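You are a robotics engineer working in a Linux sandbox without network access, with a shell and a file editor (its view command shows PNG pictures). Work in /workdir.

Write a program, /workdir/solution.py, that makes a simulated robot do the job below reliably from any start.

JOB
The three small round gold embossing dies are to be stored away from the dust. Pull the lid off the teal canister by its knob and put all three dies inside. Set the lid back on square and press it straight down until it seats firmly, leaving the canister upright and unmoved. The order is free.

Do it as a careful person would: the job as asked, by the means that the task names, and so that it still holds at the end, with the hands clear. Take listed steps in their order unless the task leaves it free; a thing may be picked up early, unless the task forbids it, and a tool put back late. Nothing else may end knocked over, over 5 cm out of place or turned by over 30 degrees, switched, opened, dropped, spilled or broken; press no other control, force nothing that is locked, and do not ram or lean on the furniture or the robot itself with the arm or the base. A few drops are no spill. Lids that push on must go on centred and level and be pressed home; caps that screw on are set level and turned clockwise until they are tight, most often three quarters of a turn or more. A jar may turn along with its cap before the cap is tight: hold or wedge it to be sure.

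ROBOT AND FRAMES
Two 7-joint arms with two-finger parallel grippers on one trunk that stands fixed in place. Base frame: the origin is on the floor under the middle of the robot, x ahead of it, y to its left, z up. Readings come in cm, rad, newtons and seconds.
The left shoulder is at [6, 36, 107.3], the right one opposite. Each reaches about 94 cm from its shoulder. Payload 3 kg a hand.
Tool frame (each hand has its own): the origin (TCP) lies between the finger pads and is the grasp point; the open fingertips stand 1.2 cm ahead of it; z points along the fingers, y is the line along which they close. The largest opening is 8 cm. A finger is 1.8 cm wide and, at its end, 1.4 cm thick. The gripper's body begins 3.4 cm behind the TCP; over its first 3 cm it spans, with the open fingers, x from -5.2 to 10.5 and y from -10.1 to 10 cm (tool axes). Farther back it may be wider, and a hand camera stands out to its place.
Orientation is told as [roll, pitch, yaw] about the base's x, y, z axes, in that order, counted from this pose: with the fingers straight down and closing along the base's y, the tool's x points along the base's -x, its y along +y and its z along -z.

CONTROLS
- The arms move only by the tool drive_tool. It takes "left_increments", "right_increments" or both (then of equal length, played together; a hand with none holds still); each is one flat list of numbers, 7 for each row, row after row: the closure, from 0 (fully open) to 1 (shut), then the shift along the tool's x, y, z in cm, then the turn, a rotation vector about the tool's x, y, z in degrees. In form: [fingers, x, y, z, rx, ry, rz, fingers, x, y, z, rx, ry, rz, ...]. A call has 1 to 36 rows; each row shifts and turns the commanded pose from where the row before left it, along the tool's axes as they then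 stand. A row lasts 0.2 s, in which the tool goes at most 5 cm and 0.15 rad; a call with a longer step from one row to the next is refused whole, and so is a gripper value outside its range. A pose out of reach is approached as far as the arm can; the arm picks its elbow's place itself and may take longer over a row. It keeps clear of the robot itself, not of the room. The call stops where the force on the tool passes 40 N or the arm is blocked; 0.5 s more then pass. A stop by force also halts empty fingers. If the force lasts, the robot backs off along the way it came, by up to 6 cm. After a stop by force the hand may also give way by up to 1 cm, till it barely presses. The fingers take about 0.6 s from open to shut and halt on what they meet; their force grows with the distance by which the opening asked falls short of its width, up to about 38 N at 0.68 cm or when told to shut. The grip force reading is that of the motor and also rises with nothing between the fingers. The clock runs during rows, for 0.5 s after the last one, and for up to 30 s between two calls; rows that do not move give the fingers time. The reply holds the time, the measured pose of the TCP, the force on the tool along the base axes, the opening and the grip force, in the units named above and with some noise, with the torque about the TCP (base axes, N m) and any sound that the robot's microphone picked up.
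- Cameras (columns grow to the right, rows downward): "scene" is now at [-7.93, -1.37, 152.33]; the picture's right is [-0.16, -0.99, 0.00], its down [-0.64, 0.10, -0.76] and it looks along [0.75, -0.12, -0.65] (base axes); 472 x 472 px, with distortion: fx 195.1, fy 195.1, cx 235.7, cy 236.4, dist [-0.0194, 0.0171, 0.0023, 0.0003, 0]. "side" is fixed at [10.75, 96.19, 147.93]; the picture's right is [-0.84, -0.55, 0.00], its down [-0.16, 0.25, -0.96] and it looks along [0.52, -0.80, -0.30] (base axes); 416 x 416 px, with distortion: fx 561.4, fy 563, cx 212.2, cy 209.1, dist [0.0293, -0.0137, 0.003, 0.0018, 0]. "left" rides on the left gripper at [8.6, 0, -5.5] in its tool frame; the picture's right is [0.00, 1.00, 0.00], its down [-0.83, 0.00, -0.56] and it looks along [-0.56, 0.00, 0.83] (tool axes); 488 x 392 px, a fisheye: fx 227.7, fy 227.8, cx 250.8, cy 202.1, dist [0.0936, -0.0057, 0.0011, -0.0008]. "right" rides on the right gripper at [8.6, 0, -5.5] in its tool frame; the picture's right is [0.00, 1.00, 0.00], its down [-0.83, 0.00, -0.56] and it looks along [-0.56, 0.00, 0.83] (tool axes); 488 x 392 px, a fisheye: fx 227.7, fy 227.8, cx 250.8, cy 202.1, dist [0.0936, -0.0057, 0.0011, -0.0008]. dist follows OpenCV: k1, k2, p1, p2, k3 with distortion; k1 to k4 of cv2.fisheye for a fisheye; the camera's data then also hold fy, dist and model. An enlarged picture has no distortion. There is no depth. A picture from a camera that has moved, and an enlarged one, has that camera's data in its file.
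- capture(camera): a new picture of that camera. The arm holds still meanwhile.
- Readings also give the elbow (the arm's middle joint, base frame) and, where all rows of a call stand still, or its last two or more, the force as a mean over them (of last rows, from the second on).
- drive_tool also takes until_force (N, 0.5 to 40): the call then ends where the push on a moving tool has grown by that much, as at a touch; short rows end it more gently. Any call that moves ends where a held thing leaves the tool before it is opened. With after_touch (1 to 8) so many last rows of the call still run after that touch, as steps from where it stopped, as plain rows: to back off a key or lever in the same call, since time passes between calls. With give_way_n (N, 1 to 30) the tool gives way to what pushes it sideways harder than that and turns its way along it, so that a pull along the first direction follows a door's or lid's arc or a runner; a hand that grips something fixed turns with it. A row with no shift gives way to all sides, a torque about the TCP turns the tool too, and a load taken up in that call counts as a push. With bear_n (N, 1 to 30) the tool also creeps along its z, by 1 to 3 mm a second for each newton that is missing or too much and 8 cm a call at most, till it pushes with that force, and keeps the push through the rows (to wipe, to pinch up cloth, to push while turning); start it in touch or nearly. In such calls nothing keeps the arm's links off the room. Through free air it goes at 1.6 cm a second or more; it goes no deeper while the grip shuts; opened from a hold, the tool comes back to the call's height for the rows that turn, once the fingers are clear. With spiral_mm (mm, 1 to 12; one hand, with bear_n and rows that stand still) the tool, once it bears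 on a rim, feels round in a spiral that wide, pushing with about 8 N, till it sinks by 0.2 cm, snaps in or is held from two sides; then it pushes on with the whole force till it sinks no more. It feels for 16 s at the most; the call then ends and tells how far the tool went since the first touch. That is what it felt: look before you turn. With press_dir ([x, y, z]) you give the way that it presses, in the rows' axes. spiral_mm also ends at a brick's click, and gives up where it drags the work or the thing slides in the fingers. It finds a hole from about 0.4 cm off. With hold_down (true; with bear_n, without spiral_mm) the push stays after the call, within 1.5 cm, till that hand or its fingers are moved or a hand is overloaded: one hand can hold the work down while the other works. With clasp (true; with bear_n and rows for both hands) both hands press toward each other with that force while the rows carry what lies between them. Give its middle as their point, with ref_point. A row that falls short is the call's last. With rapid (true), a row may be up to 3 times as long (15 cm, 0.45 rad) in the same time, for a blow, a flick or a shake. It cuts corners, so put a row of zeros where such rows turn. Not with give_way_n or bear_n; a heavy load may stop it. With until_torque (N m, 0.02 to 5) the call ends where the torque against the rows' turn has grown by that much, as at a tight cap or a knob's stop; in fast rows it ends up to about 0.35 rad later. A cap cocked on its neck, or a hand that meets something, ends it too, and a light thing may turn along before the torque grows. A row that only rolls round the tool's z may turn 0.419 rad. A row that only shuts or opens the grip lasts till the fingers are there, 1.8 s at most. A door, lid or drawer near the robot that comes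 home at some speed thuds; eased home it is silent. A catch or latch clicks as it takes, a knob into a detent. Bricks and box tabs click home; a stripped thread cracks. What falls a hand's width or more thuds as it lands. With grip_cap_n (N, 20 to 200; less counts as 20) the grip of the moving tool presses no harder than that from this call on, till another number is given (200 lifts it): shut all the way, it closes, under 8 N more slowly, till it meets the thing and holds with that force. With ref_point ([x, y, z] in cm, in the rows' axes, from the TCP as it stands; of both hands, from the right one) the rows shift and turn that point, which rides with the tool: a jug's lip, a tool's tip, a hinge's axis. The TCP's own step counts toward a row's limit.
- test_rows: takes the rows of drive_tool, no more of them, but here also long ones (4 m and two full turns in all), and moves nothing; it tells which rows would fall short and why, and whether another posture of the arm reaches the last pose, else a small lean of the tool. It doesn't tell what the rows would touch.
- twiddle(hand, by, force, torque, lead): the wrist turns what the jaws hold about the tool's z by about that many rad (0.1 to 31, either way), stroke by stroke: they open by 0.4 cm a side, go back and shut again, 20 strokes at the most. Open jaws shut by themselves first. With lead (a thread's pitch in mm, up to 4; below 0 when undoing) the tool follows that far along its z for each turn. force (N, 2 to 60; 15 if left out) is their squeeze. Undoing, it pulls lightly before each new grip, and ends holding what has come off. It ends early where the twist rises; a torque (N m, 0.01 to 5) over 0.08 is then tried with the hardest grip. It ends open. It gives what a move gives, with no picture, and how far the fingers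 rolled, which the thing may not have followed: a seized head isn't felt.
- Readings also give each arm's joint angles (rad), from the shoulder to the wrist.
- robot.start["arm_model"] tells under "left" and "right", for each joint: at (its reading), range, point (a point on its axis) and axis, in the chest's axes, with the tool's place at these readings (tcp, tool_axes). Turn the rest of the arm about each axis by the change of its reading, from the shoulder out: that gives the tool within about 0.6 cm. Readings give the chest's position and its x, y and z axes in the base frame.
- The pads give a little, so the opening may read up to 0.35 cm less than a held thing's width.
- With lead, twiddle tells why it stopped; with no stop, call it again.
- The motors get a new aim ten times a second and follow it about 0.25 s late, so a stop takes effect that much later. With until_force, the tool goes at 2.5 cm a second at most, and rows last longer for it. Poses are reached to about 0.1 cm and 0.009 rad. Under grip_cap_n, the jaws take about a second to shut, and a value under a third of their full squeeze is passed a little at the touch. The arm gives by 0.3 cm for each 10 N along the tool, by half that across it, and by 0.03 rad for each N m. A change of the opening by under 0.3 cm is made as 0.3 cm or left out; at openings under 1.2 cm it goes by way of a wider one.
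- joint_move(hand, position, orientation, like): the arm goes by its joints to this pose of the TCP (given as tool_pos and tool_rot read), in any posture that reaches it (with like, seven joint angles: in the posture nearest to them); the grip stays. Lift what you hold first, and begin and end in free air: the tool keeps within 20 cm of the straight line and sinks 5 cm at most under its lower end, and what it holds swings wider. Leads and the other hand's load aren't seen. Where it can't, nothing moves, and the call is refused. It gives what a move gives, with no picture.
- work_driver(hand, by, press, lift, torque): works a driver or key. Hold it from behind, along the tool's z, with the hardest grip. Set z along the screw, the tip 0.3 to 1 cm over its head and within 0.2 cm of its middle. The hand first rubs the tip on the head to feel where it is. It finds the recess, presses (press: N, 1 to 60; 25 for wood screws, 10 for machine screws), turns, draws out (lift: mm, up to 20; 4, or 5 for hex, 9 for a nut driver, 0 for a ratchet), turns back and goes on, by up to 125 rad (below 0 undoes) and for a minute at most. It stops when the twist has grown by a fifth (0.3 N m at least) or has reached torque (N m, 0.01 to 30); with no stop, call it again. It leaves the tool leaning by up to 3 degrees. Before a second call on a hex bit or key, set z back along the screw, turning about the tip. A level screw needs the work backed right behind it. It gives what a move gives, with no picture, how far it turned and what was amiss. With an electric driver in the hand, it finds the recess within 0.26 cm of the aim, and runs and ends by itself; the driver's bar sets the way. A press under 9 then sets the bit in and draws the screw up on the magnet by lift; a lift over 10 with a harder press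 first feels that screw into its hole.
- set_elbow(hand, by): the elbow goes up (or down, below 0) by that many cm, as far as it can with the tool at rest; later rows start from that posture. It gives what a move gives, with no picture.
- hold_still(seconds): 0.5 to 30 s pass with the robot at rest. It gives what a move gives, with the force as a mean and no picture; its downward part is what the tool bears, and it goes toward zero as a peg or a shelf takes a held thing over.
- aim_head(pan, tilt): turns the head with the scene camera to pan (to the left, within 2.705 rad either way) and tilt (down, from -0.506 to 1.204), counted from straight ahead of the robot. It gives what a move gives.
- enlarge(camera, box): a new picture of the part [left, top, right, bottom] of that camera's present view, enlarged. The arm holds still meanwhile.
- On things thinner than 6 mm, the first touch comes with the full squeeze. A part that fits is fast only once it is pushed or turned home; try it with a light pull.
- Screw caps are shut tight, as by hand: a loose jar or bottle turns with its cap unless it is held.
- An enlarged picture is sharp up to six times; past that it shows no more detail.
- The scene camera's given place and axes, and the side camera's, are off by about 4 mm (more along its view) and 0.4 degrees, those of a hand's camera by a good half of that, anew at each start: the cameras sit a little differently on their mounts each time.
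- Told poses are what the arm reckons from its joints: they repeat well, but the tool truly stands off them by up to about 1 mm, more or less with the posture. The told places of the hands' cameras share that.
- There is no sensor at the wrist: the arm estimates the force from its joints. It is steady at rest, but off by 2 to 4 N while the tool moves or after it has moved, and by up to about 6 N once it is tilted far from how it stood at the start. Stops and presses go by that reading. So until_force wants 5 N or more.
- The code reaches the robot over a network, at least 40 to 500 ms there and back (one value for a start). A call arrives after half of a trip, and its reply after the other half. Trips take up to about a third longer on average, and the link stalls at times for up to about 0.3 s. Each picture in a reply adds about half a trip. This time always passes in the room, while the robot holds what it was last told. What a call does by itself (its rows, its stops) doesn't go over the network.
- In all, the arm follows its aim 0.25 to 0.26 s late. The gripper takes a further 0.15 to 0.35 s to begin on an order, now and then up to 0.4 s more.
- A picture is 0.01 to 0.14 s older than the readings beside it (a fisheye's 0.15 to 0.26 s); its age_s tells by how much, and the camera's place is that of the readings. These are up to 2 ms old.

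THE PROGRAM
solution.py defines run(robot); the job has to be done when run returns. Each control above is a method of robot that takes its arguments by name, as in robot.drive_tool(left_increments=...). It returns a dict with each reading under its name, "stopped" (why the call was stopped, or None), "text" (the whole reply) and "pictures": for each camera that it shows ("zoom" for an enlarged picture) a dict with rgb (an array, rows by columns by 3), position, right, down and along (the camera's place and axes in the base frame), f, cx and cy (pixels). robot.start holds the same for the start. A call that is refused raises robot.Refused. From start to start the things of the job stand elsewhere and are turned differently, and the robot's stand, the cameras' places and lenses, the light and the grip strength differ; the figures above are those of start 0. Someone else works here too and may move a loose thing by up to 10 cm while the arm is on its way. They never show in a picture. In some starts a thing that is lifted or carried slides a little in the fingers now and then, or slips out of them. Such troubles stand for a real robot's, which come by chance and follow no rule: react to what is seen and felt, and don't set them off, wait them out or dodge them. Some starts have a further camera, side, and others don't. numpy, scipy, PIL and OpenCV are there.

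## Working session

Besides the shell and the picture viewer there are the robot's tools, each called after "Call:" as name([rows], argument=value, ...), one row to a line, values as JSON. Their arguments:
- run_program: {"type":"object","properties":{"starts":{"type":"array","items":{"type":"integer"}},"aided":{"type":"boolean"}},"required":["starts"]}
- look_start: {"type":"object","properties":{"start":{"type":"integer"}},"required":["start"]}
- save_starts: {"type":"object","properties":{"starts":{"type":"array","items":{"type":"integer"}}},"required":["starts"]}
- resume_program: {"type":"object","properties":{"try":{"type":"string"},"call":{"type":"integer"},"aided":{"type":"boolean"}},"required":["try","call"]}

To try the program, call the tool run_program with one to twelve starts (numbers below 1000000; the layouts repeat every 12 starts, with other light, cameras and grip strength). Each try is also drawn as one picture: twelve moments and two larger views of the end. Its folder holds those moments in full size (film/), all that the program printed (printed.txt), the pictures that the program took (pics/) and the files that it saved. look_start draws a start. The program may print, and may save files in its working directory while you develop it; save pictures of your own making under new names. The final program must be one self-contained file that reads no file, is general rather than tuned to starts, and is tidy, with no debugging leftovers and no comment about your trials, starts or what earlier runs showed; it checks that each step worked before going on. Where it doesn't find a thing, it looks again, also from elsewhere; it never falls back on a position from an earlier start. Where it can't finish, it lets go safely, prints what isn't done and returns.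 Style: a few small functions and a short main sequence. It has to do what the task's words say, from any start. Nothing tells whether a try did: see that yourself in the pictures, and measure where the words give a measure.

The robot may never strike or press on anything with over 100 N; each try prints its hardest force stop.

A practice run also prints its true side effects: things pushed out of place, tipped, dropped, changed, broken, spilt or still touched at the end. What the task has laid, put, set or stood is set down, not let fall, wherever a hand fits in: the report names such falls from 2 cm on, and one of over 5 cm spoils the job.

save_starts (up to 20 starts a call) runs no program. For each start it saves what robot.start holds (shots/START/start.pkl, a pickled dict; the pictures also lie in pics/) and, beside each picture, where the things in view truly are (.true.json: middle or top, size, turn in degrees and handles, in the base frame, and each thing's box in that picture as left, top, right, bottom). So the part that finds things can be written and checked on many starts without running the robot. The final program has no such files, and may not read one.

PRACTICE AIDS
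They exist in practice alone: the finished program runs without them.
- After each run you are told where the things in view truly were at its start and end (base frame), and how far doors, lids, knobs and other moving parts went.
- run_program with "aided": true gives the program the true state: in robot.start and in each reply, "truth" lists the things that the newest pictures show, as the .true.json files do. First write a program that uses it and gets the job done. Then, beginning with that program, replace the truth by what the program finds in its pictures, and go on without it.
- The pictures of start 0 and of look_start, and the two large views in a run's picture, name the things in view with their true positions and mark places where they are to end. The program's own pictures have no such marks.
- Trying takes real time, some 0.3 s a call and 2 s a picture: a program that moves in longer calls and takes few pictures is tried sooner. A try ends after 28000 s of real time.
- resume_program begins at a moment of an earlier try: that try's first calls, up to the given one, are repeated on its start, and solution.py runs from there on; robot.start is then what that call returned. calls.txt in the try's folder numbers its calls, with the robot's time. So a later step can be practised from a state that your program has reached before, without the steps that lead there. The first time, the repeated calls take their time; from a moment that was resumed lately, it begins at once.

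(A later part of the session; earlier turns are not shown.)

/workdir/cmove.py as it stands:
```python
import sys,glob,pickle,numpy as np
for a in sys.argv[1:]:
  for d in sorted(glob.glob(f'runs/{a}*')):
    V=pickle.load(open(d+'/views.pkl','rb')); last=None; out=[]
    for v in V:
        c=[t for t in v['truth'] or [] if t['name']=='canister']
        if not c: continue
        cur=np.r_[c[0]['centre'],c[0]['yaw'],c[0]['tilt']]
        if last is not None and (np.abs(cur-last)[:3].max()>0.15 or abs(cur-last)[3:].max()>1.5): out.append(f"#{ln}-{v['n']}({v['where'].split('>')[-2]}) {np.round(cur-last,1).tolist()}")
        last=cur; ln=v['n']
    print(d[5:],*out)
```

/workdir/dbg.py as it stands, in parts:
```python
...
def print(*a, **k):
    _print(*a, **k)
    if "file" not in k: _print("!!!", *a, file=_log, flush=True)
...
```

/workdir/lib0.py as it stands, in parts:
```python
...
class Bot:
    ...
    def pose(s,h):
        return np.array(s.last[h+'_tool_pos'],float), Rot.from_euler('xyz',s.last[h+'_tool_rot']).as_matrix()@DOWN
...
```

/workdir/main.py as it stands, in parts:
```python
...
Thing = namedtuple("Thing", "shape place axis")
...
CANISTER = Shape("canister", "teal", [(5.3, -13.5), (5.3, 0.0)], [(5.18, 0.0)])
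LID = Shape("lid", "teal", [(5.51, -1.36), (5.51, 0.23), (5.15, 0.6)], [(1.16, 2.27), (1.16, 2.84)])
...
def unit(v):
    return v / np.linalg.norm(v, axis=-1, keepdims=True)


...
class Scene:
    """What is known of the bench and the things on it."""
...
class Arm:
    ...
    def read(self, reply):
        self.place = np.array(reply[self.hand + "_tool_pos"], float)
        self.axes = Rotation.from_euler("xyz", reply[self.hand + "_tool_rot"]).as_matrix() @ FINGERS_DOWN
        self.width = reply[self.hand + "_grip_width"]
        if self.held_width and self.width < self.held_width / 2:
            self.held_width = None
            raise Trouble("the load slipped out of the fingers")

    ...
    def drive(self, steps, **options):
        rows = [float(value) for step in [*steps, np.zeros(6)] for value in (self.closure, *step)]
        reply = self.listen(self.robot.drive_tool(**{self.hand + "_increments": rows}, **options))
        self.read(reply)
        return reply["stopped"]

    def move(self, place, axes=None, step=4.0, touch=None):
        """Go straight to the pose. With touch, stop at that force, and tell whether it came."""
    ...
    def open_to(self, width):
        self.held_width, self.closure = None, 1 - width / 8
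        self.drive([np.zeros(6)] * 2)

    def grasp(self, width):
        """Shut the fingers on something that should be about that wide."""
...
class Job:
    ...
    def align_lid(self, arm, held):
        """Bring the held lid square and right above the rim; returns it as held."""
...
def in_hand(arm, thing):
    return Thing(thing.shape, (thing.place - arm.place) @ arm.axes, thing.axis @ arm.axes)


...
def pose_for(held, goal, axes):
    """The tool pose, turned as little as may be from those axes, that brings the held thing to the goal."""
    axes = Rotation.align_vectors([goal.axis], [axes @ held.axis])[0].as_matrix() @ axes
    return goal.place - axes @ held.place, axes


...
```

Call:
run_program(starts=[31,32,33,34,35,38], aided=true)

```text
start 31: the program ran to its end; ended at 214 s after 120 calls; force stops 0; side effects: none; picture: runs/016_start31/film.png
truly, at the start (base frame, cm): canister middle [72.2, 3.2, 97.3], turned -90.0 degrees; embossing die middle [67.8, 16.0, 91.3], turned -12.0 degrees; embossing die middle [61.5, -16.2, 91.3], turned -111.0 degrees; embossing die middle [57.9, 5.7, 91.3], turned 70.0 degrees; lid middle [71.3, 3.2, 104.8], turned -90.0 degrees; gift card board middle [66.0, 38.0, 91.0], turned -95.0 degrees
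truly, at the end (base frame, cm): canister middle [71.8, 3.4, 97.3], turned -92.0 degrees; embossing die middle [71.1, 6.1, 92.8], turned -50.0 degrees; embossing die middle [69.9, 2.0, 92.0], turned -115.0 degrees; embossing die middle [74.7, 4.9, 92.6], turned 142.0 degrees; blank tag middle [58.0, -35.6, 90.4], turned -89.0 degrees; blank tag middle [58.0, -35.6, 90.1], turned -93.0 degrees; blank tag middle [58.0, -28.8, 90.4], turned -91.0 degrees; blank tag middle [58.0, -28.8, 90.1], turned -92.0 degrees; blank tag middle [58.0, -42.4, 90.4], turned -91.0 degrees; tag punch lever middle [84.8, -45.2, 112.2], turned to -0.0 degrees (shut 0.0, open 70.0); blank tag middle [58.0, -42.4, 90.1], turned -87.0 degrees; gift card board middle [66.0, 38.0, 91.0], turned -95.0 degrees; blank tag middle [58.0, -22.0, 90.4], turned -92.0 degrees; gift card board middle [66.0, 38.0, 90.7], turned -90.0 degrees; blank tag middle [58.0, -22.0, 90.1], turned -87.0 degrees; gift card board middle [66.0, 37.7, 90.4], turned -87.0 degrees
truly, parts that move: tag punch lever turns from 0 (shut) to 70 (open) degrees: -0 at the start, -0 to -0 on the way, -0 at the end; tag punch ram slides from -2 (shut) to 23 (open) mm: -0 at the start, -0 to -0 on the way, -0 at the end; hot embosser lever turns from 0 (shut) to 90 (open) degrees: -0 at the start, -0 to -0 on the way, -0 at the end; hot embosser ram slides from -2 (shut) to 41 (open) mm: -0 at the start, -0 to -0 on the way, -0 at the end; hot embosser switch turns from 0 (shut) to 48 (open) degrees: -0 at the start, -0 to -0 on the way, -0 at the end; top grey drawer cabinet drawer slides from 0 (shut) to 315 (open) mm: 0 at the start, 0 to 0 on the way, 0 at the end; top blue drawer cabinet drawer slides from 0 (shut) to 315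 (open) mm: 0 at the start, 0 to 0 on the way, 0 at the end; second grey drawer cabinet drawer slides from 0 (shut) to 315 (open) mm: 0 at the start, 0 to 0 on the way, 0 at the end
close_canister: the arm did not get there

start 32: the program ran to its end; ended at 164 s after 101 calls; force stops 0; side effects: none; picture: runs/016_start32/film.png
truly, at the start (base frame, cm): canister middle [77.2, -16.8, 97.3], turned -90.0 degrees; embossing die middle [69.4, -3.8, 91.3], turned -173.0 degrees; embossing die middle [57.6, -23.7, 91.3], turned 94.0 degrees; embossing die middle [61.9, -11.3, 91.3], turned -63.0 degrees
truly, at the end (base frame, cm): canister middle [77.1, -16.6, 97.3], turned -91.0 degrees; embossing die middle [76.2, -14.1, 92.1], turned 46.0 degrees; embossing die middle [74.8, -17.3, 91.9], turned 108.0 degrees; embossing die middle [79.7, -16.7, 92.5], turned -118.0 degrees; lid middle [76.2, -16.6, 104.8], turned -90.0 degrees; blank tag middle [63.0, -42.0, 90.4], turned -92.0 degrees; blank tag middle [63.0, -42.0, 90.1], turned -87.0 degrees; blank tag middle [63.0, -48.8, 90.4], turned -91.0 degrees; blank tag middle [63.0, -48.8, 90.1], turned -92.0 degrees; gift card board middle [71.0, 18.0, 91.0], turned -95.0 degrees; gift card board middle [71.0, 18.0, 90.7], turned -90.0 degrees; blank tag middle [63.0, -55.6, 90.4], turned -89.0 degrees; blank tag middle [63.0, -55.6, 90.1], turned -93.0 degrees; gift card board middle [71.0, 17.7, 90.4], turned -87.0 degrees; gift card board middle [71.0, 17.8, 90.1], turned -86.0 degrees
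truly, parts that move: moisture meter on button slides from 0 (shut) to 4 (open) mm: -0 at the start, -0 to -0 on the way, -0 at the end; hot embosser lever turns from 0 (shut) to 90 (open) degrees: -0 at the start, -0 to -0 on the way, -0 at the end; hot embosser ram slides from -2 (shut) to 41 (open) mm: -0 at the start, -0 to -0 on the way, -0 at the end; hot embosser switch turns from 0 (shut) to 48 (open) degrees: -0 at the start, -0 to -0 on the way, -0 at the end; top grey drawer cabinet drawer slides from 0 (shut) to 315 (open) mm: 0 at the start, 0 to 0 on the way, 0 at the end; tag punch ram slides from -2 (shut) to 23 (open) mm: -0 at the start, -0 to -0 on the way, -0 at the end; tag punch lever turns from 0 (shut) to 70 (open) degrees: -0 at the start, -0 to -0 on the way, -0 at the end; second grey drawer cabinet drawer slides from 0 (shut) to 315 (open) mm: 0 at the start, 0 to 0 on the way, 0 at the end

start 33: the program ran to its end; ended at 223 s after 125 calls; force stops 1, the hardest at 40 N; side effects: none; picture: runs/016_start33/film.png
truly, at the start (base frame, cm): canister middle [82.2, -1.8, 97.3], turned -90.0 degrees; embossing die middle [77.4, 21.5, 91.3], turned -105.0 degrees; embossing die middle [70.9, -8.9, 91.3], turned -99.0 degrees; embossing die middle [65.7, 12.9, 91.3], turned -110.0 degrees; blank tag middle [68.0, -27.0, 90.4], turned -92.0 degrees; blank tag middle [68.0, -27.0, 90.1], turned -87.0 degrees; blank tag middle [68.0, -33.8, 90.4], turned -91.0 degrees; blank tag middle [68.0, -33.8, 90.1], turned -92.0 degrees
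truly, at the end (base frame, cm): canister middle [82.1, -1.9, 97.3], turned -91.0 degrees; embossing die middle [84.0, -2.8, 92.4], turned -104.0 degrees; embossing die middle [81.7, 0.9, 92.9], turned -121.0 degrees; embossing die middle [79.8, -1.6, 91.9], turned -106.0 degrees; blank tag middle [68.0, -33.8, 90.4], turned -91.0 degrees; blank tag middle [68.0, -33.8, 90.1], turned -92.0 degrees; blank tag middle [68.0, -40.6, 90.4], turned -89.0 degrees; blank tag middle [68.0, -27.0, 90.4], turned -92.0 degrees; blank tag middle [68.0, -40.6, 90.1], turned -93.0 degrees; blank tag middle [68.0, -27.0, 90.1], turned -87.0 degrees; blank tag middle [68.0, -47.4, 90.4], turned -91.0 degrees; blank tag middle [68.0, -47.4, 90.1], turned -87.0 degrees; gift card board middle [76.0, 33.0, 91.0], turned -95.0 degrees; gift card board middle [76.0, 32.9, 90.7], turned -90.0 degrees; gift card board middle [76.0, 32.7, 90.4], turned -87.0 degrees; gift card board middle [76.0, 32.8, 90.1], turned -86.0 degrees
truly, parts that move: hot embosser lever turns from 0 (shut) to 90 (open) degrees: -0 at the start, -0 to -0 on the way, -0 at the end; hot embosser ram slides from -2 (shut) to 41 (open) mm: -0 at the start, -0 to -0 on the way, -0 at the end; hot embosser switch turns from 0 (shut) to 48 (open) degrees: -0 at the start, -0 to -0 on the way, -0 at the end; top grey drawer cabinet drawer slides from 0 (shut) to 315 (open) mm: 0 at the start, 0 to 0 on the way, 0 at the end; tag punch ram slides from -2 (shut) to 23 (open) mm: -0 at the start, -0 to -0 on the way, -0 at the end; tag punch lever turns from 0 (shut) to 70 (open) degrees: -0 at the start, -0 to -0 on the way, -0 at the end; top blue drawer cabinet drawer slides from 0 (shut) to 315 (open) mm: 0 at the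 start, 0 to 0 on the way, 0 at the end; second blue drawer cabinet drawer slides from 0 (shut) to 315 (open) mm: 0 at the start, 0 to 0 on the way, 0 at the end
store_dies: the load slipped out of the fingers
store_dies: the load slipped out of the fingers

start 34: the program ran to its end; ended at 189 s after 101 calls; force stops 0; side effects: none; picture: runs/016_start34/film.png
truly, at the start (base frame, cm): canister middle [72.2, 3.2, 97.3], turned -90.0 degrees; embossing die middle [67.0, 16.7, 91.3], turned 147.0 degrees; embossing die middle [53.9, -12.5, 91.3], turned -40.0 degrees; embossing die middle [61.1, 7.9, 91.3], turned 15.0 degrees; lid middle [71.3, 3.2, 104.8], turned -90.0 degrees; hot embosser lever middle [88.4, 2.8, 119.3], turned to -0.0 degrees (shut 0.0, open 90.0); blank tag middle [58.0, -22.0, 90.4], turned -92.0 degrees; blank tag middle [58.0, -22.0, 90.1], turned -87.0 degrees; blank tag middle [58.0, -28.8, 90.4], turned -91.0 degrees; blank tag middle [58.0, -28.8, 90.1], turned -92.0 degrees
truly, at the end (base frame, cm): canister middle [71.7, 2.8, 97.3], turned -91.0 degrees; embossing die middle [73.8, 5.1, 92.4], turned 63.0 degrees; embossing die middle [69.4, 3.3, 91.9], turned -18.0 degrees; embossing die middle [71.1, 0.3, 92.1], turned 58.0 degrees; blank tag middle [58.0, -35.6, 90.4], turned -89.0 degrees; blank tag middle [58.0, -35.6, 90.1], turned -93.0 degrees; blank tag middle [58.0, -28.8, 90.4], turned -91.0 degrees; blank tag middle [58.0, -28.8, 90.1], turned -92.0 degrees; blank tag middle [58.0, -42.4, 90.4], turned -91.0 degrees; tag punch lever middle [84.8, -45.2, 112.2], turned to -0.0 degrees (shut 0.0, open 70.0); blank tag middle [58.0, -42.4, 90.1], turned -87.0 degrees; gift card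 board middle [66.0, 38.0, 91.0], turned -95.0 degrees; gift card board middle [66.0, 38.0, 90.7], turned -90.0 degrees; blank tag middle [58.0, -22.0, 90.4], turned -92.0 degrees; gift card board middle [66.0, 37.7, 90.4], turned -87.0 degrees; blank tag middle [58.0, -22.0, 90.1], turned -87.0 degrees
truly, parts that move: hot embosser lever turns from 0 (shut) to 90 (open) degrees: -0 at the start, -0 to -0 on the way, -0 at the end; tag punch lever turns from 0 (shut) to 70 (open) degrees: -0 at the start, -0 to -0 on the way, -0 at the end; tag punch ram slides from -2 (shut) to 23 (open) mm: -0 at the start, -0 to -0 on the way, -0 at the end; hot embosser ram slides from -2 (shut) to 41 (open) mm: -0 at the start, -0 to -0 on the way, -0 at the end; hot embosser switch turns from 0 (shut) to 48 (open) degrees: -0 at the start, -0 to -0 on the way, -0 at the end; top grey drawer cabinet drawer slides from 0 (shut) to 315 (open) mm: 0 at the start, 0 to 0 on the way, 0 at the end; second grey drawer cabinet drawer slides from 0 (shut) to 315 (open) mm: 0 at the start, 0 to 0 on the way, 0 at the end; top blue drawer cabinet drawer slides from 0 (shut) to 315 (open) mm: 0 at the start, 0 to 0 on the way, 0 at the end

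start 35: the program ran to its end; ended at 162 s after 101 calls; force stops 0; side effects: none; picture: runs/016_start35/film.png
truly, at the start (base frame, cm): canister middle [82.2, -6.8, 97.3], turned -90.0 degrees; embossing die middle [75.5, 18.1, 91.3], turned -69.0 degrees; embossing die middle [70.1, -12.8, 91.3], turned 95.0 degrees; embossing die middle [62.2, 8.5, 91.3], turned 171.0 degrees; lid middle [81.3, -6.8, 104.8], turned -90.0 degrees; blank tag middle [68.0, -32.0, 90.4], turned -92.0 degrees; blank tag middle [68.0, -32.0, 90.1], turned -87.0 degrees; blank tag middle [68.0, -38.8, 90.4], turned -91.0 degrees; blank tag middle [68.0, -38.8, 90.1], turned -92.0 degrees; hot embosser lever middle [98.4, -7.2, 119.3], turned to -0.0 degrees (shut 0.0, open 90.0); blank tag middle [68.0, -45.6, 90.4], turned -89.0 degrees; blank tag middle [68.0, -45.6, 90.1], turned -93.0 degrees; gift card board middle [76.0, 28.0, 91.0], turned -95.0 degrees; gift card board middle [76.0, 27.9, 90.7], turned -90.0 degrees; hot embosser switch middle [92.7, -23.0, 93.2], turned to -0.0 degrees (shut 0.0, open 48.0); gift card board middle [76.0, 27.7, 90.4], turned -87.0 degrees
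truly, at the end (base frame, cm): canister middle [81.8, -7.0, 97.3], turned -92.0 degrees; embossing die middle [80.2, -8.9, 92.0], turned -112.0 degrees; embossing die middle [82.5, -5.5, 92.3], turned -120.0 degrees; embossing die middle [79.2, -6.0, 92.5], turned 106.0 degrees; blank tag middle [68.0, -32.0, 90.4], turned -92.0 degrees; blank tag middle [68.0, -38.8, 90.4], turned -91.0 degrees; blank tag middle [68.0, -32.0, 90.1], turned -87.0 degrees; blank tag middle [68.0, -38.8, 90.1], turned -92.0 degrees; blank tag middle [68.0, -45.6, 90.4], turned -89.0 degrees; blank tag middle [68.0, -45.6, 90.1], turned -93.0 degrees; gift card board middle [76.0, 28.0, 91.0], turned -95.0 degrees; blank tag middle [68.0, -52.4, 90.4], turned -91.0 degrees; gift card board middle [76.0, 27.9, 90.7], turned -90.0 degrees; blank tag middle [68.0, -52.4, 90.1], turned -87.0 degrees; gift card board middle [76.0, 27.7, 90.4], turned -87.0 degrees; gift card board middle [76.0, 27.8, 90.1], turned -86.0 degrees
truly, parts that move: hot embosser lever turns from 0 (shut) to 90 (open) degrees: -0 at the start, -0 to -0 on the way, -0 at the end; hot embosser switch turns from 0 (shut) to 48 (open) degrees: -0 at the start, -0 to -0 on the way, -0 at the end; hot embosser ram slides from -2 (shut) to 41 (open) mm: -0 at the start, -0 to -0 on the way, -0 at the end; top grey drawer cabinet drawer slides from 0 (shut) to 315 (open) mm: 0 at the start, 0 to 0 on the way, 0 at the end; tag punch ram slides from -2 (shut) to 23 (open) mm: -0 at the start, -0 to -0 on the way, -0 at the end; tag punch lever turns from 0 (shut) to 70 (open) degrees: -0 at the start, -0 to -0 on the way, -0 at the end; top blue drawer cabinet drawer slides from 0 (shut) to 315 (open) mm: 0 at the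 start, 0 to 0 on the way, 0 at the end; second blue drawer cabinet drawer slides from 0 (shut) to 315 (open) mm: 0 at the start, 0 to 0 on the way, 0 at the end

start 38: the program ran to its end; ended at 207 s after 101 calls; force stops 0; side effects: none; picture: runs/016_start38/film.png
truly, at the start (base frame, cm): canister middle [72.2, -11.8, 97.3], turned -90.0 degrees; embossing die middle [74.0, 2.4, 91.3], turned -179.0 degrees; embossing die middle [60.6, -19.3, 91.3], turned -66.0 degrees; embossing die middle [57.2, -1.2, 91.3], turned 160.0 degrees; blank tag middle [58.0, -37.0, 90.4], turned -92.0 degrees; blank tag middle [58.0, -37.0, 90.1], turned -87.0 degrees; blank tag middle [58.0, -43.8, 90.4], turned -91.0 degrees; blank tag middle [58.0, -43.8, 90.1], turned -92.0 degrees; lid middle [71.3, -11.8, 104.8], turned -90.0 degrees; tag punch lever middle [84.8, -60.2, 112.2], turned to -0.0 degrees (shut 0.0, open 70.0); blank tag middle [58.0, -50.6, 90.4], turned -89.0 degrees; blank tag middle [58.0, -50.6, 90.1], turned -93.0 degrees; tag punch ram middle [85.0, -55.0, 103.7], slid to -0.0 (shut -0.2, open 2.3); blank tag middle [58.0, -57.4, 90.4], turned -91.0 degrees; hot embosser lever middle [88.4, -12.2, 119.3], turned to -0.0 degrees (shut 0.0, open 90.0); blank tag middle [58.0, -57.4, 90.1], turned -87.0 degrees
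truly, at the end (base frame, cm): canister middle [71.8, -11.7, 97.3], turned -90.0 degrees; embossing die middle [69.2, -12.2, 94.5], turned -123.0 degrees; embossing die middle [69.5, -11.9, 91.9], turned -79.0 degrees; embossing die middle [73.5, -11.1, 92.4], turned 123.0 degrees; blank tag middle [58.0, -37.0, 90.4], turned -92.0 degrees; lid middle [71.0, -11.7, 104.8], turned -90.0 degrees; blank tag middle [58.0, -37.0, 90.1], turned -87.0 degrees; blank tag middle [58.0, -43.8, 90.4], turned -91.0 degrees; blank tag middle [58.0, -43.8, 90.1], turned -92.0 degrees; gift card board middle [66.0, 23.0, 91.0], turned -95.0 degrees; gift card board middle [66.0, 23.0, 90.7], turned -90.0 degrees; blank tag middle [58.0, -50.6, 90.4], turned -89.0 degrees; blank tag middle [58.0, -50.6, 90.1], turned -93.0 degrees; gift card board middle [66.0, 22.7, 90.4], turned -87.0 degrees; gift card board middle [66.0, 22.8, 90.1], turned -86.0 degrees; hot embosser lever middle [88.4, -12.2, 119.3], turned to -0.0 degrees (shut 0.0, open 90.0)
truly, parts that move: tag punch lever turns from 0 (shut) to 70 (open) degrees: -0 at the start, -0 to -0 on the way, -0 at the end; tag punch ram slides from -2 (shut) to 23 (open) mm: -0 at the start, -0 to -0 on the way, -0 at the end; hot embosser lever turns from 0 (shut) to 90 (open) degrees: -0 at the start, -0 to -0 on the way, -0 at the end; hot embosser ram slides from -2 (shut) to 41 (open) mm: -0 at the start, -0 to -0 on the way, -0 at the end; hot embosser switch turns from 0 (shut) to 48 (open) degrees: -0 at the start, -0 to -0 on the way, -0 at the end; top grey drawer cabinet drawer slides from 0 (shut) to 315 (open) mm: 0 at the start, 0 to 0 on the way, 0 at the end; second grey drawer cabinet drawer slides from 0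 (shut) to 315 (open) mm: 0 at the start, 0 to 0 on the way, 0 at the end; top blue drawer cabinet drawer slides from 0 (shut) to 315 (open) mm: 0 at the start, 0 to 0 on the way, 0 at the end
```

```bash
cd /workdir && python3 summ.py 016; python3 cmove.py 016
```

```text
016_start31 120 calls 213.7s: llid[-0.3,0.0,2.0]w1.95 #17:pop #22:row 12 touch F2 rdie[0.3,0.1,1.1]w1.15 ldie[0.2,-0.2,1.2]w1.15 ldie[0.0,-0.4,1.2]w1.15 llid[-0.0,-0.1,2.0]w1.95 #97:row 21 touch F3 #98:row 14 touch F3 #99:snap #100:pop 
   close_canister: the arm did not get there
    llid[-0.3,-0.1,2.1]w1.95 #116:snap, row 24 touch F1
016_start32 101 calls 164.3s: rlid[-0.3,0.0,1.8]w1.96 #17:pop #22:row 10 touch F2 rdie[0.4,0.1,1.2]w1.15 rdie[0.4,0.0,1.1]w1.15 rdie[0.3,-0.2,1.2]w1.15 rlid[-0.0,-0.0,2.0]w1.96 #97:snap, row 22 touch F2
016_start33 125 calls 222.6s: rlid[-0.2,0.0,1.9]w1.95 #16:pop #22:row 11 touch F2 ldie[0.2,-0.2,1.2]w1.12 #35:row 5 SLIP @[66.0, 13.0, 109.0] 
   store_dies: the load slipped out of the fingers
    ldie[0.2,-0.1,1.1]w1.14 #47:row 5 SLIP @[66.0, 13.0, 108.0] 
   store_dies: the load slipped out of the fingers
    ldie[0.4,-0.2,1.1]w1.14 ldie[0.3,-0.2,1.1]w1.12 #93:row 20 the force on the tool passed its limit at 40 N (the readings are from after the sto rdie[0.2,0.2,1.4]w1.14 rlid[0.0,0.0,2.2]w1.95 #121:snap, row 22 touch F2
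016_start34 101 calls 189.0s: rlid[-0.3,-0.0,2.0]w1.93 #17:pop #22:row 10 touch F1 rdie[0.3,0.1,1.1]w1.15 ldie[0.3,-0.4,1.1]w1.15 ldie[0.4,-0.2,1.2]w1.12 rlid[-0.2,0.1,1.8]w1.93 #97:snap, row 23 touch F1
016_start35 101 calls 162.2s: rlid[-0.4,0.1,2.0]w1.99 #17:pop #22:row 11 touch F1 ldie[0.2,-0.2,1.0]w1.15 #41:thud ldie[0.2,-0.3,1.1]w1.15 ldie[0.3,0.0,1.3]w1.15 rlid[-0.0,0.1,1.9]w1.99 #97:snap, row 26 touch F2
016_start38 101 calls 206.4s: rlid[-0.3,0.1,1.8]w1.91 #16:pop #22:row 10 touch F1 #33:row 19 touch F1 rdie[0.4,0.2,1.2]w1.13 #51:row 19 touch F1 rdie[0.3,-0.1,1.1]w1.13 ldie[0.2,-0.4,1.3]w1.13 rlid[-0.1,-0.1,1.9]w1.91 #97:snap, row 21 touch F1
016_start31 #58-62(_lk) [-0.3, 0.3, 0.0, -1.0, 0.0]
016_start32
016_start33 #14-19(_lk) [0.2, -0.1, 0.0, 0.0, 0.0] #82-86(_lk) [-0.3, 0.0, 0.0, -1.0, 0.0]
016_start34 #40-44(_lk) [-0.1, -0.3, 0.0, -2.0, 0.0] #58-62(_lk) [-0.3, -0.1, 0.0, 1.0, -1.0]
016_start35 #40-44(_lk) [-0.1, -0.2, 0.0, -1.0, 0.0] #58-62(_lk) [-0.3, 0.2, 0.0, 1.0, -1.0] #76-80(_lk) [0.0, -0.2, 0.0, -2.0, 0.0]
016_start38 #58-62(_lk) [-0.3, 0.1, 0.0, 0.0, 0.0]
```

```bash
cd /workdir && awk '/^9[0-9] /{p=1} /^104 /{p=0} p' runs/016_start31/log.txt | sed "s/('die'[^)]*), //g; s/; the commanded pose.*//" | cut -c1-330; echo; awk '/^88 /{p=1} /^96 /{p=0} p' runs/016_start33/log.txt | sed "s/; the commanded pose.*//" | cut -c1-400
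```

```text
90 151.9 l close_canister>take_lid>move [72.01, 54.15, 96.04] [-1.0, -0.0, 15.0] F [0.0, -0.6, -1.8] w 1.95 q4 1.62 
91 153.0 l close_canister>take_lid>move [72.09, 54.16, 99.26] [-1.0, -0.0, 15.0] F [-0.1, -0.3, 0.2] w 1.95 q4 1.59 
92 154.7 l close_canister>hover>move [71.94, 54.23, 112.23] [-1.0, -0.0, 15.0] F [0.1, 1.7, 1.4] w 1.95 q4 1.36 
93 158.3 l close_canister>hover>move [70.03, 3.47, 112.24] [3.0, -7.0, -27.0] F [0.3, 0.3, -1.3] w 1.95 q4 1.32 
94 159.4 l close_canister>align_lid>move [70.64, 3.44, 112.05] [3.0, -6.0, -27.0] F [0.5, -0.5, 0.0] w 1.95 q4 1.27 
95  l close_canister>align_lid>_lk>look view33 [('ter', [71.8, 3.5, 97.3], 6), ('lid', [71.0, 3.4, 110.0], 7)] []
      fit canister [ 70.98   3.34 103.84] [-6.2 -0.3] lid [ 71.04   3.36 109.27] [-6.6 -0.3] m=0.89
96 161.6 l close_canister>move [70.43, 3.34, 108.77] [3.0, -5.0, -27.0] F [-0.1, 1.1, 0.3] w 1.95 q4 1.35 
97 166.5 l close_canister>move [70.62, 3.28, 106.93] [2.0, -6.0, -27.0] F [-2.0, 1.6, -0.3] w 1.95 q4 1.38 ["stopped in row 21 (left hand): the force on the tool changed by as much as was asked
98 170.0 l close_canister>move [70.6, 3.42, 106.72] [2.0, -6.0, -27.0] F [-2.0, 1.6, 1.5] w 1.95 q4 1.4 ["stopped in row 14 (left hand): the force on the tool changed by as much as was asked
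99 173.7 l close_canister>move [70.62, 3.37, 106.76] [3.0, -6.0, -27.0] F [-11.2, 5.8, 24.0] w 1.95 q4 1.38 ['heard: snap']
100 176.7 l close_canister>open_to [70.68, 3.38, 106.91] [3.0, -6.0, -27.0] F [-1.5, 3.0, -0.6] w 4.46 q4 1.39 ['heard: pop']
101 178.2 l close_canister>move [70.02, 3.3, 113.14] [3.0, -5.0, -27.0] F [0.1, 0.3, -0.3] w 4.46 q4 1.26 
!!! close_canister: the arm did not get there
102 181.8 l withdraw>go_home>move [52.07, 33.86, 126.05] [-0.0, -8.0, 0.0] F [-0.9, 1.9, 0.2] w 7.97 q4 2.02 
103  l close_canister>survey>look_from>_lk>look view34 [('ter', [71.8, 3.5, 97.3], 7), ('die', [74.7, 4.9, 92.6], 128)] []

88 157.5 r store_dies>store_die>hover>move [68.41, -10.02, 112.1] [0.0, -8.0, 23.0] F [1.1, -0.2, -1.9] w 7.96 q4 1.59 
89  r store_dies>store_die>_lk>look view31 [('ter', [82.1, -1.9, 97.3], 7), ('die', [84.0, -2.8, 92.4], 7), ('die', [70.9, -8.9, 91.3], 0), ('die', [79.9, -1.5, 91.9], 7), ('lid', [82.0, -22.1, 92.2], 0)] []
      fit die [71.06 -8.93 89.78] [-0. -0.] m=0.88
90 160.4 r store_dies>store_die>hover>move [68.53, -9.95, 112.16] [-0.0, -8.0, 22.0] F [2.0, -0.7, -1.0] w 3.2 q4 1.59 
91 162.3 r store_dies>store_die>move [70.62, -9.14, 96.04] [-0.0, -8.0, 22.0] F [2.3, 0.6, -0.7] w 3.2 q4 1.7 
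92  r store_dies>store_die>_lk>look view32 [('ter', [82.1, -1.9, 97.3], 7), ('die', [84.0, -2.8, 92.4], 7), ('die', [70.9, -8.9, 91.3], 0), ('die', [79.9, -1.5, 91.9], 7), ('lid', [82.0, -22.1, 92.2], 0)] []
      fit die [71.27 -8.74 89.72] [1.8 0.9] m=0.93
93 167.4 r store_dies>store_die>take>move [71.07, -8.72, 92.66] [0.0, -8.0, 23.0] F [2.7, 0.5, -0.9] w 3.2 q4 1.68 ['stopped in row 20 (right hand): the force on the tool passed its limit at 40 N (the readings are from after the stop)
94 169.6 r store_dies>store_die>take>grasp [71.06, -8.71, 92.66] [-0.0, -8.0, 23.0] F [2.6, 0.6, -0.7] w 1.14 q4 1.68 
95 171.5 r store_dies>store_die>hover>move [68.56, -9.74, 112.16] [0.0, -8.0, 23.0] F [1.6, 0.0, -1.6] w 1.12 q4 1.57 
```

```bash
cd /workdir && awk '/^103 /{p=1} p' runs/016_start31/log.txt | sed "s/('die'[^)]*), //g; s/; the commanded pose.*//" | cut -c1-260; sed -n '95,101p' runs/016_start31/calls.txt | cut -c1-300; python3 - <<'E'
import pickle
V=pickle.load(open('runs/016_start31/views.pkl','rb'))
for v in V[32:]:
    print(v['n'],[{k:t[k] for k in t if k not in('box','size')} for t in v['truth'] if t['name'] in('lid','canister')])
E
```

```text
103  l close_canister>survey>look_from>_lk>look view34 [('ter', [71.8, 3.5, 97.3], 7), ('die', [74.7, 4.9, 92.6], 128)] []
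104  r close_canister>survey>look_from>_lk>look view35 [('ter', [71.8, 3.5, 97.3], 7), ('die', [74.7, 4.9, 92.6], 128)] []
      scene 90.04 [ 71.12   3.21 104.17] [-6.6 -0.3] lid [ 71.12   3.21 104.17] dies
105 186.4 l close_canister>take_lid>move [69.68, 3.25, 116.74] [3.0, -6.0, -27.0] F [-2.2, 3.9, -0.2] w 5.55 q4 1.19 
106  l close_canister>take_lid>_lk>look view36 [('ter', [71.8, 3.5, 97.3], 7), ('lid', [71.0, 3.4, 104.9], 7)] []
      fit canister [ 71.14   3.35 103.36] [-6.2  0.2] lid [ 71.02   3.3  104.11] [-7.1  0.1] m=0.99
107 188.1 l close_canister>take_lid>move [70.14, 3.32, 110.88] [3.0, -6.0, -27.0] F [1.2, 1.6, 0.8] w 5.55 q4 1.33 
108  l close_canister>take_lid>_lk>look view37 [('ter', [71.8, 3.5, 97.3], 7), ('lid', [71.0, 3.4, 104.9], 7)] []
      fit canister [ 70.98   3.36 103.97] [-6.5  0.3] lid [ 71.01   3.29 104.09] [-7.   0.5] m=0.99
109 193.6 l close_canister>take_lid>take>move [70.69, 3.31, 106.96] [3.0, -6.0, -27.0] F [0.9, 0.1, -0.1] w 5.55 q4 1.4 
110 195.9 l close_canister>take_lid>take>grasp [70.69, 3.33, 106.98] [3.0, -6.0, -27.0] F [1.0, 0.7, 0.1] w 1.95 q4 1.4 
111 197.4 l close_canister>take_lid>move [70.41, 3.3, 108.73] [3.0, -6.0, -27.0] F [-0.1, 1.2, -0.3] w 1.95 q4 1.37 
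112 198.6 l close_canister>take_lid>move [70.66, 3.33, 112.05] [3.0, -7.0, -27.0] F [0.4, 0.2, 0.9] w 1.95 q4 1.29 
113 199.7 l close_canister>align_lid>move [70.67, 3.34, 111.79] [3.0, -6.0, -27.0] F [0.2, 0.5, -0.6] w 1.95 q4 1.28 
114  l close_canister>align_lid>_lk>look view38 [('ter', [71.8, 3.5, 97.3], 7), ('lid', [70.9, 3.4, 109.7], 6)] []
      fit canister [ 71.05   3.31 103.87] [-6.2 -0.1] lid [ 70.96   3.28 108.91] [-7.1  0.3] m=0.89
115 201.6 l close_canister>move [70.58, 3.38, 108.93] [3.0, -5.0, -27.0] F [-1.3, 1.1, 0.0] w 1.95 q4 1.32 
116 207.0 l close_canister>move [70.76, 3.38, 106.86] [3.0, -5.0, -27.0] F [0.9, 0.8, 0.5] w 1.95 q4 1.36 ['heard: snap', "stopped in row 24 (left hand): the force on the tool changed by as much as was asked
117 208.9 l close_canister>open_to [70.76, 3.38, 106.86] [3.0, -5.0, -27.0] F [1.1, 0.6, 0.3] w 4.46 q4 1.36 
118 210.4 l close_canister>move [69.95, 3.34, 114.82] [3.0, -5.0, -27.0] F [0.3, 1.6, -0.7] w 4.46 q4 1.21 
119  l close_canister>_lk>look view39 [('ter', [71.8, 3.4, 97.3], 7), ('lid', [71.0, 3.4, 104.8], 7)] []
      fit canister [ 71.14   3.34 103.77] [-5.8  0.1] lid [ 71.04   3.32 103.91] [-6.8  0.2] m=0.99
120 213.7 l withdraw>go_home>move [51.89, 34.01, 126.02] [-0.0, -8.0, 0.0] F [-0.3, -0.4, 0.4] w 7.97 q4 2.04 
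95 159.6 s capture
96 161.6 s drive_tool
97 166.5 s drive_tool
98 170.0 s drive_tool
99 173.7 s drive_tool
100 176.7 s drive_tool
101 178.2 s drive_tool
87 [{'name': 'canister', 'centre': [71.8, 3.5, 97.3], 'yaw': -92.0, 'tilt': 6, 'foot_top_z': [89.9, 104.6]}, {'name': 'lid', 'centre': [72.1, 54.2, 92.2], 'yaw': -63.0, 'tilt': 0, 'foot_top_z': [90.0, 94.4], 'handles': [[72.1, 54.2, 93.9]]}]
95 [{'name': 'canister', 'centre': [71.8, 3.5, 97.3], 'yaw': -92.0, 'tilt': 6, 'foot_top_z': [89.9, 104.6]}, {'name': 'lid', 'centre': [71.0, 3.4, 110.0], 'yaw': -105.0, 'tilt': 7, 'foot_top_z': [107.0, 113.0], 'handles': [[70.8, 3.4, 111.7]]}]
103 [{'name': 'canister', 'centre': [71.8, 3.5, 97.3], 'yaw': -92.0, 'tilt': 7, 'foot_top_z': [89.9, 104.6]}]
104 [{'name': 'canister', 'centre': [71.8, 3.5, 97.3], 'yaw': -92.0, 'tilt': 7, 'foot_top_z': [89.9, 104.6]}]
106 [{'name': 'canister', 'centre': [71.8, 3.5, 97.3], 'yaw': -92.0, 'tilt': 7, 'foot_top_z': [89.9, 104.6]}, {'name': 'lid', 'centre': [71.0, 3.4, 104.9], 'yaw': -105.0, 'tilt': 7, 'foot_top_z': [101.9, 107.8], 'handles': [[70.8, 3.4, 106.6]]}]
108 [{'name': 'canister', 'centre': [71.8, 3.5, 97.3], 'yaw': -92.0, 'tilt': 7, 'foot_top_z': [89.9, 104.6]}, {'name': 'lid', 'centre': [71.0, 3.4, 104.9], 'yaw': -105.0, 'tilt': 7, 'foot_top_z': [101.9, 107.8], 'handles': [[70.8, 3.4, 106.6]]}]
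114 [{'name': 'canister', 'centre': [71.8, 3.5, 97.3], 'yaw': -92.0, 'tilt': 7, 'foot_top_z': [89.9, 104.6]}, {'name': 'lid', 'centre': [70.9, 3.4, 109.7], 'yaw': -105.0, 'tilt': 6, 'foot_top_z': [106.8, 112.6], 'handles': [[70.7, 3.4, 111.4]]}]
119 [{'name': 'canister', 'centre': [71.8, 3.4, 97.3], 'yaw': -92.0, 'tilt': 7, 'foot_top_z': [89.9, 104.6]}, {'name': 'lid', 'centre': [71.0, 3.4, 104.8], 'yaw': -105.0, 'tilt': 7, 'foot_top_z': [101.8, 107.7], 'handles': [[70.8, 3.4, 106.5]]}]
```

```bash
cd /workdir && cat > e1.py <<'E'
def run(robot):
    b=Bot(robot); h='left'; ax=np.array([-np.sin(np.radians(6.2)),-0.005,np.cos(np.radians(6.2))])
    p,R=b.pose(h); d=(-ax)@R
    def line(l,tag):
        ex=[x[:80] for x in l['text'].split('\n') if x.startswith(('heard','stopped'))]
        print(tag,l[h+'_tool_pos'],np.degrees(l[h+'_tool_rot']).round(1),l[h+'_wrist_force'],l[h+'_wrist_torque'],ex)
    def go(n,step,g=1.,still=3,**k):
        l=robot.drive_tool(left_increments=[float(x) for r in [[g,*(d*step),0,0,0]]*n+[[g,0,0,0,0,0,0]]*still for x in r],**k); return l
    line(go(10,0.17),'1.7')
    for i in range(12):
        l=go(1,0.1); line(l,f'{1.8+i*.1:.1f}')
        if 'snap' in l['text']: break
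    line(go(1,0,g=0.45),'open')
E
cat lib0.py e1.py > solution.py
```

```text
(no output)
```

Call:
resume_program(try="016_start31", call=96, aided=true)

```text
start 31: the program ran to its end; ended at 175 s after 7 calls; force stops 0; side effects: none; picture: runs/017_start31/film.png
truly, at the start (base frame, cm): canister middle [72.2, 3.2, 97.3], turned -90.0 degrees; embossing die middle [67.8, 16.0, 91.3], turned -12.0 degrees; embossing die middle [61.5, -16.2, 91.3], turned -111.0 degrees; embossing die middle [57.9, 5.7, 91.3], turned 70.0 degrees; lid middle [71.3, 3.2, 104.8], turned -90.0 degrees; gift card board middle [66.0, 38.0, 91.0], turned -95.0 degrees
truly, at the end (base frame, cm): canister middle [71.7, 3.5, 97.3], turned -92.0 degrees; embossing die middle [71.0, 6.1, 92.8], turned -50.0 degrees; embossing die middle [69.8, 2.0, 92.0], turned -115.0 degrees; embossing die middle [74.6, 4.9, 92.5], turned 143.0 degrees; lid middle [70.9, 3.5, 104.8], turned -105.0 degrees; hot embosser ram middle [88.0, 8.0, 102.6], slid to -0.0 (shut -0.2, open 4.1); hot embosser lever middle [88.4, 2.8, 119.3], turned to -0.0 degrees (shut 0.0, open 90.0); hot embosser switch middle [82.7, -13.0, 93.2], turned to -0.0 degrees (shut 0.0, open 48.0); blank tag middle [58.0, -22.0, 90.4], turned -92.0 degrees; blank tag middle [58.0, -22.0, 90.1], turned -87.0 degrees; blank tag middle [58.0, -35.6, 90.4], turned -89.0 degrees; blank tag middle [58.0, -35.6, 90.1], turned -93.0 degrees; blank tag middle [58.0, -28.8, 90.4], turned -91.0 degrees; blank tag middle [58.0, -28.8, 90.1], turned -92.0 degrees; top grey drawer cabinet drawer middle [69.9, 0.0, 70.1], slid to 0.0 (shut 0.0, open 31.5); blank tag middle [58.0, -42.4, 90.4], turned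 -91.0 degrees
truly, parts that move: tag punch lever turns from 0 (shut) to 70 (open) degrees: -0 at the start, -0 to -0 on the way, -0 at the end; tag punch ram slides from -2 (shut) to 23 (open) mm: -0 at the start, -0 to -0 on the way, -0 at the end; hot embosser lever turns from 0 (shut) to 90 (open) degrees: -0 at the start, -0 to -0 on the way, -0 at the end; hot embosser ram slides from -2 (shut) to 41 (open) mm: -0 at the start, -0 to -0 on the way, -0 at the end; hot embosser switch turns from 0 (shut) to 48 (open) degrees: -0 at the start, -0 to -0 on the way, -0 at the end; top grey drawer cabinet drawer slides from 0 (shut) to 315 (open) mm: 0 at the start, 0 to 0 on the way, 0 at the end; moisture meter on button slides from 0 (shut) to 4 (open) mm: -0 at the start, -0 to -0 on the way, -0 at the end; top blue drawer cabinet drawer slides from 0 (shut) to 315 (open) mm: 0 at the start, 0 to 0 on the way, 0 at the end
1.7 [70.6, 3.39, 107.12] [  2.6  -5.4 -27. ] [1.9, -1.0, -0.1] [0.01, 0.31, 0.1] []
1.8 [70.59, 3.38, 107.08] [  2.6  -5.5 -27. ] [2.5, -0.2, 2.1] [-0.03, 0.36, 0.09] []
1.9 [70.58, 3.39, 107.0] [  2.6  -5.5 -27. ] [2.0, -0.7, 1.7] [-0.04, 0.29, 0.07] []
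2.0 [70.58, 3.38, 106.96] [  2.5  -5.5 -27. ] [1.5, 0.1, 2.0] [-0.15, 0.27, -0.02] []
2.1 [70.59, 3.36, 106.91] [  2.5  -5.5 -27. ] [-0.9, 0.0, 2.4] [-0.15, 0.08, -0.03] []
2.2 [70.61, 3.36, 106.8] [  2.4  -5.5 -27. ] [-2.6, 1.1, 2.8] [-0.26, 0.09, -0.05] ['heard: snap']
open [70.57, 3.36, 106.78] [  2.5  -5.4 -27. ] [-0.3, -1.1, -0.5] [-0.03, 0.13, -0.02] []
```

```bash
cd /workdir && grep mount runs/016_start31/log.txt; cat > e2.py <<'E'

def run(robot):
    np.set_printoptions(precision=2,suppress=True)
    job=Job(robot); arm=job.arms['left']; arm.closure=1.; arm.held_width=1.95; arm.mount=np.array(MOUNT)
    sc=job.scene=Scene.__new__(Scene); ax=unit(np.array([-.108,-.005,.994]))
    sc.canister=Thing(CANISTER,np.array([70.98,3.34,103.84]),ax)
    held=in_hand(arm,Thing(LID,sc.canister.place+2.2*ax,ax))
    last={}
    dt=robot.drive_tool
    class R:
        def drive_tool(s,**k):
            last['r']=dt(**k); return last['r']
        def capture(s,**k):
            last['c']=robot.capture(**k); return last['c']
    arm.robot=R()
    def line(tag):
        l=last['r']; ex=[x[:150] for x in l['text'].split('\n') if not x.startswith(('t:','left_','right_','chest','head','left joints','right joints','stops so'))]
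        print('   ',tag,l['t'],round((arm.place-seat)@axis,2),np.round(l['left_wrist_force']),[e.replace('the force on the tool changed by as much as was asked','touch').split('; the comm')[0] for e in ex])
    for mode in MODES:
      for off in OFFS:
        held=job.align_lid(arm,held); axis=sc.canister.axis
        print(mode,off,[(t['centre'],t['tilt']) for t in last['c']['truth'] if t['name']=='canister'])
        seat,axes=pose_for(held,sc.canister,arm.axes); seat=seat+[*off,0]
        arm.move(seat+2.2*axis,axes,step=1); arm.sounds.clear()
        d=[float(x) for x in -axis@arm.axes]
        if mode=='plain':
            arm.move(seat-1.5*axis,axes,step=.12,touch=10); line('press')
            if 'snap' not in arm.sounds:
                arm.open_to(3); line('open'); arm.grasp(2.); line('grasp'); arm.move(arm.place-1.*axis,step=.12,touch=12); line('press2')
        if mode=='bear':
            arm.drive([np.zeros(6)]*10,bear_n=12,press_dir=d); line('bear')
        if mode=='give':
            arm.drive([np.zeros(6)]*10,bear_n=12,press_dir=d,give_way_n=2); line('give')
        if mode=='spiral':
            arm.drive([np.zeros(6)]*2,bear_n=15,press_dir=d,spiral_mm=3); line('spiral')
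        arm.move(arm.place+2*axis,step=.5,touch=39); line('up')
E
python3 - <<'E'
import re
m=re.search(r'mount left \[(.*)\]',open('/workdir/runs/016_start31/log.txt').read())[1].split()
open('/workdir/solution.py','w').write(open('/workdir/main.py').read()+f"\nMOUNT={[float(x) for x in m]}\nMODES=['plain','bear','give']\nOFFS=[(0,-.2),(0,.2),(.2,0),(-.2,0),(0,-.4)]\n"+open('/workdir/e2.py').read())
E
```

```text
      mount left [-0.46  0.15 -0.  ]
      mount right [-0.23  0.16  0.04]
```

Call:
resume_program(try="016_start31", call=96, aided=true)

```text
start 31: the program ran to its end; ended at 306 s after 83 calls; force stops 0; side effects: canister/cap is still touched; picture: runs/018_start31/film.png
truly, at the start (base frame, cm): canister middle [72.2, 3.2, 97.3], turned -90.0 degrees; embossing die middle [67.8, 16.0, 91.3], turned -12.0 degrees; embossing die middle [61.5, -16.2, 91.3], turned -111.0 degrees; embossing die middle [57.9, 5.7, 91.3], turned 70.0 degrees; lid middle [71.3, 3.2, 104.8], turned -90.0 degrees; gift card board middle [66.0, 38.0, 91.0], turned -95.0 degrees
truly, at the end (base frame, cm): canister middle [72.1, 3.2, 97.3], turned -90.0 degrees; embossing die middle [71.1, 5.7, 92.7], turned -49.0 degrees; embossing die middle [70.2, 1.7, 92.0], turned -113.0 degrees; lid middle [71.0, 2.9, 106.6], turned -104.0 degrees; hot embosser ram middle [88.0, 8.0, 102.6], slid to -0.0 (shut -0.2, open 4.1); hot embosser lever middle [88.4, 2.8, 119.3], turned to -0.0 degrees (shut 0.0, open 90.0); hot embosser switch middle [82.7, -13.0, 93.2], turned to -0.0 degrees (shut 0.0, open 48.0); blank tag middle [58.0, -22.0, 90.4], turned -92.0 degrees; blank tag middle [58.0, -22.0, 90.1], turned -87.0 degrees; blank tag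 middle [58.0, -35.6, 90.4], turned -89.0 degrees; blank tag middle [58.0, -35.6, 90.1], turned -93.0 degrees; blank tag middle [58.0, -28.8, 90.4], turned -91.0 degrees; blank tag middle [58.0, -28.8, 90.1], turned -92.0 degrees; blank tag middle [58.0, -42.4, 90.4], turned -91.0 degrees; tag punch lever middle [84.8, -45.2, 112.2], turned to -0.0 degrees (shut 0.0, open 70.0); blank tag middle [58.0, -42.4, 90.1], turned -87.0 degrees
truly, parts that move: hot embosser ram slides from -2 (shut) to 41 (open) mm: -0 at the start, -0 to -0 on the way, -0 at the end; hot embosser lever turns from 0 (shut) to 90 (open) degrees: -0 at the start, -0 to -0 on the way, -0 at the end; hot embosser switch turns from 0 (shut) to 48 (open) degrees: -0 at the start, -0 to -0 on the way, -0 at the end; tag punch lever turns from 0 (shut) to 70 (open) degrees: -0 at the start, -0 to -0 on the way, -0 at the end; top grey drawer cabinet drawer slides from 0 (shut) to 315 (open) mm: 0 at the start, 0 to 0 on the way, 0 at the end
]
    press 168.9 0.83 [ 1.  1. -1.] ['stopped in row 18 (left hand): touch']
    open 170.6 0.88 [ 0.  0. -0.] []
    grasp 172.7 0.89 [-0.  0. -1.] []
    press2 175.2 0.75 [ 1. -1.  0.] ['heard: snap', 'stopped in row 10 (left hand): touch']
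    up 176.9 2.75 [ 0.  0. -0.] ['heard: pop']
plain (0, 0.2) [([71.8, 3.5, 97.3], 6)]
    press 185.5 -0.15 [2. 2. 1.] ['heard: snap', 'stopped in row 25 (left hand): touch']
    up 187.2 1.79 [ 0. -1.  0.] ['heard: pop']
plain (0.2, 0) [([71.7, 3.5, 97.3], 6)]
    press 195.9 -0.12 [-3.  2.  1.] ['heard: snap', 'stopped in row 25 (left hand): touch']
    up 197.8 1.87 [-0.  3. -1.] ['heard: pop']
plain (-0.2, 0) [([71.8, 3.4, 97.3], 7)]
    press 206.8 -0.31 [ 2. -0. -0.] ['heard: snap', 'stopped in row 27 (left hand): touch']
    up 208.5 1.7 [ 1. -1.  0.] ['heard: pop']
plain (0, -0.4) [([71.8, 3.4, 97.3], 6)]
    press 217.4 -0.28 [-1.  1.  2.] ['stopped in row 26 (left hand): touch']
    open 218.9 -0.36 [0. 1. 1.] ['heard: snap']
    grasp 221.0 -0.34 [0. 2. 1.] []
    press2 223.4 -0.35 [-1.  1.  1.] ['heard: pop', 'stopped in row 9 (left hand): touch']
    up 225.3 1.62 [ 1.  0. -2.] []
bear (0, -0.2) [([71.8, 3.4, 97.3], 6)]
    bear 231.2 -0.31 [-7.  4.  8.] ['heard: snap']
    up 233.1 0.88 [ 1.  2. -1.] ['heard: pop']
bear (0, 0.2) [([71.9, 3.3, 97.3], 7)]
    bear 239.3 -0.58 [-4.  1. 11.] ['heard: snap']
    up 241.0 0.71 [1. 1. 0.] ['heard: pop']
bear (0.2, 0) [([71.9, 3.3, 97.3], 7)]
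    bear 247.3 0.12 [-5.  3. 11.] ['heard: snap']
    up 249.2 1.39 [-0.  2. -1.] ['heard: pop']
bear (-0.2, 0) [([72.0, 3.3, 97.3], 7)]
    bear 255.0 -0.69 [-2.  2. 11.] ['heard: snap']
    up 256.7 0.57 [-0.  1. -2.] ['heard: pop']
bear (0, -0.4) [([71.9, 3.3, 97.3], 7)]
    bear 263.1 -0.21 [-5.  2.  7.] []
    up 265.0 1.48 [ 0.  0. -0.] []
give (0, -0.2) [([72.0, 3.2, 97.3], 7)]
    give 272.4 -0.18 [-4.  4.  9.] ['heard: snap']
    up 274.3 1.19 [ 1.  1. -1.] ['heard: pop']
give (0, 0.2) [([72.0, 3.2, 97.3], 7)]
    give 280.2 -0.43 [-1. -0. 11.] ['heard: snap']
    up 281.9 0.98 [ 0.  0. -0.] ['heard: pop']
give (0.2, 0) [([72.0, 3.3, 97.3], 7)]
    give 288.0 -1.09 [-6.  1. 10.] ['heard: snap']
    up 289.9 0.2 [ 0. -1. -1.] ['heard: pop']
give (-0.2, 0) [([72.1, 3.3, 97.3], 7)]
    give 296.0 -1.4 [-0.  0. 10.] ['heard: snap']
    up 297.9 -0.16 [-0.  0. -0.] ['heard: pop']
give (0, -0.4) [([72.1, 3.3, 97.3], 7)]
    give 304.2 -0.93 [-5.  1.  4.] ['heard: snap']
    up 306.1 0.77 [ 0.  0. -1.] ['heard: pop']
```

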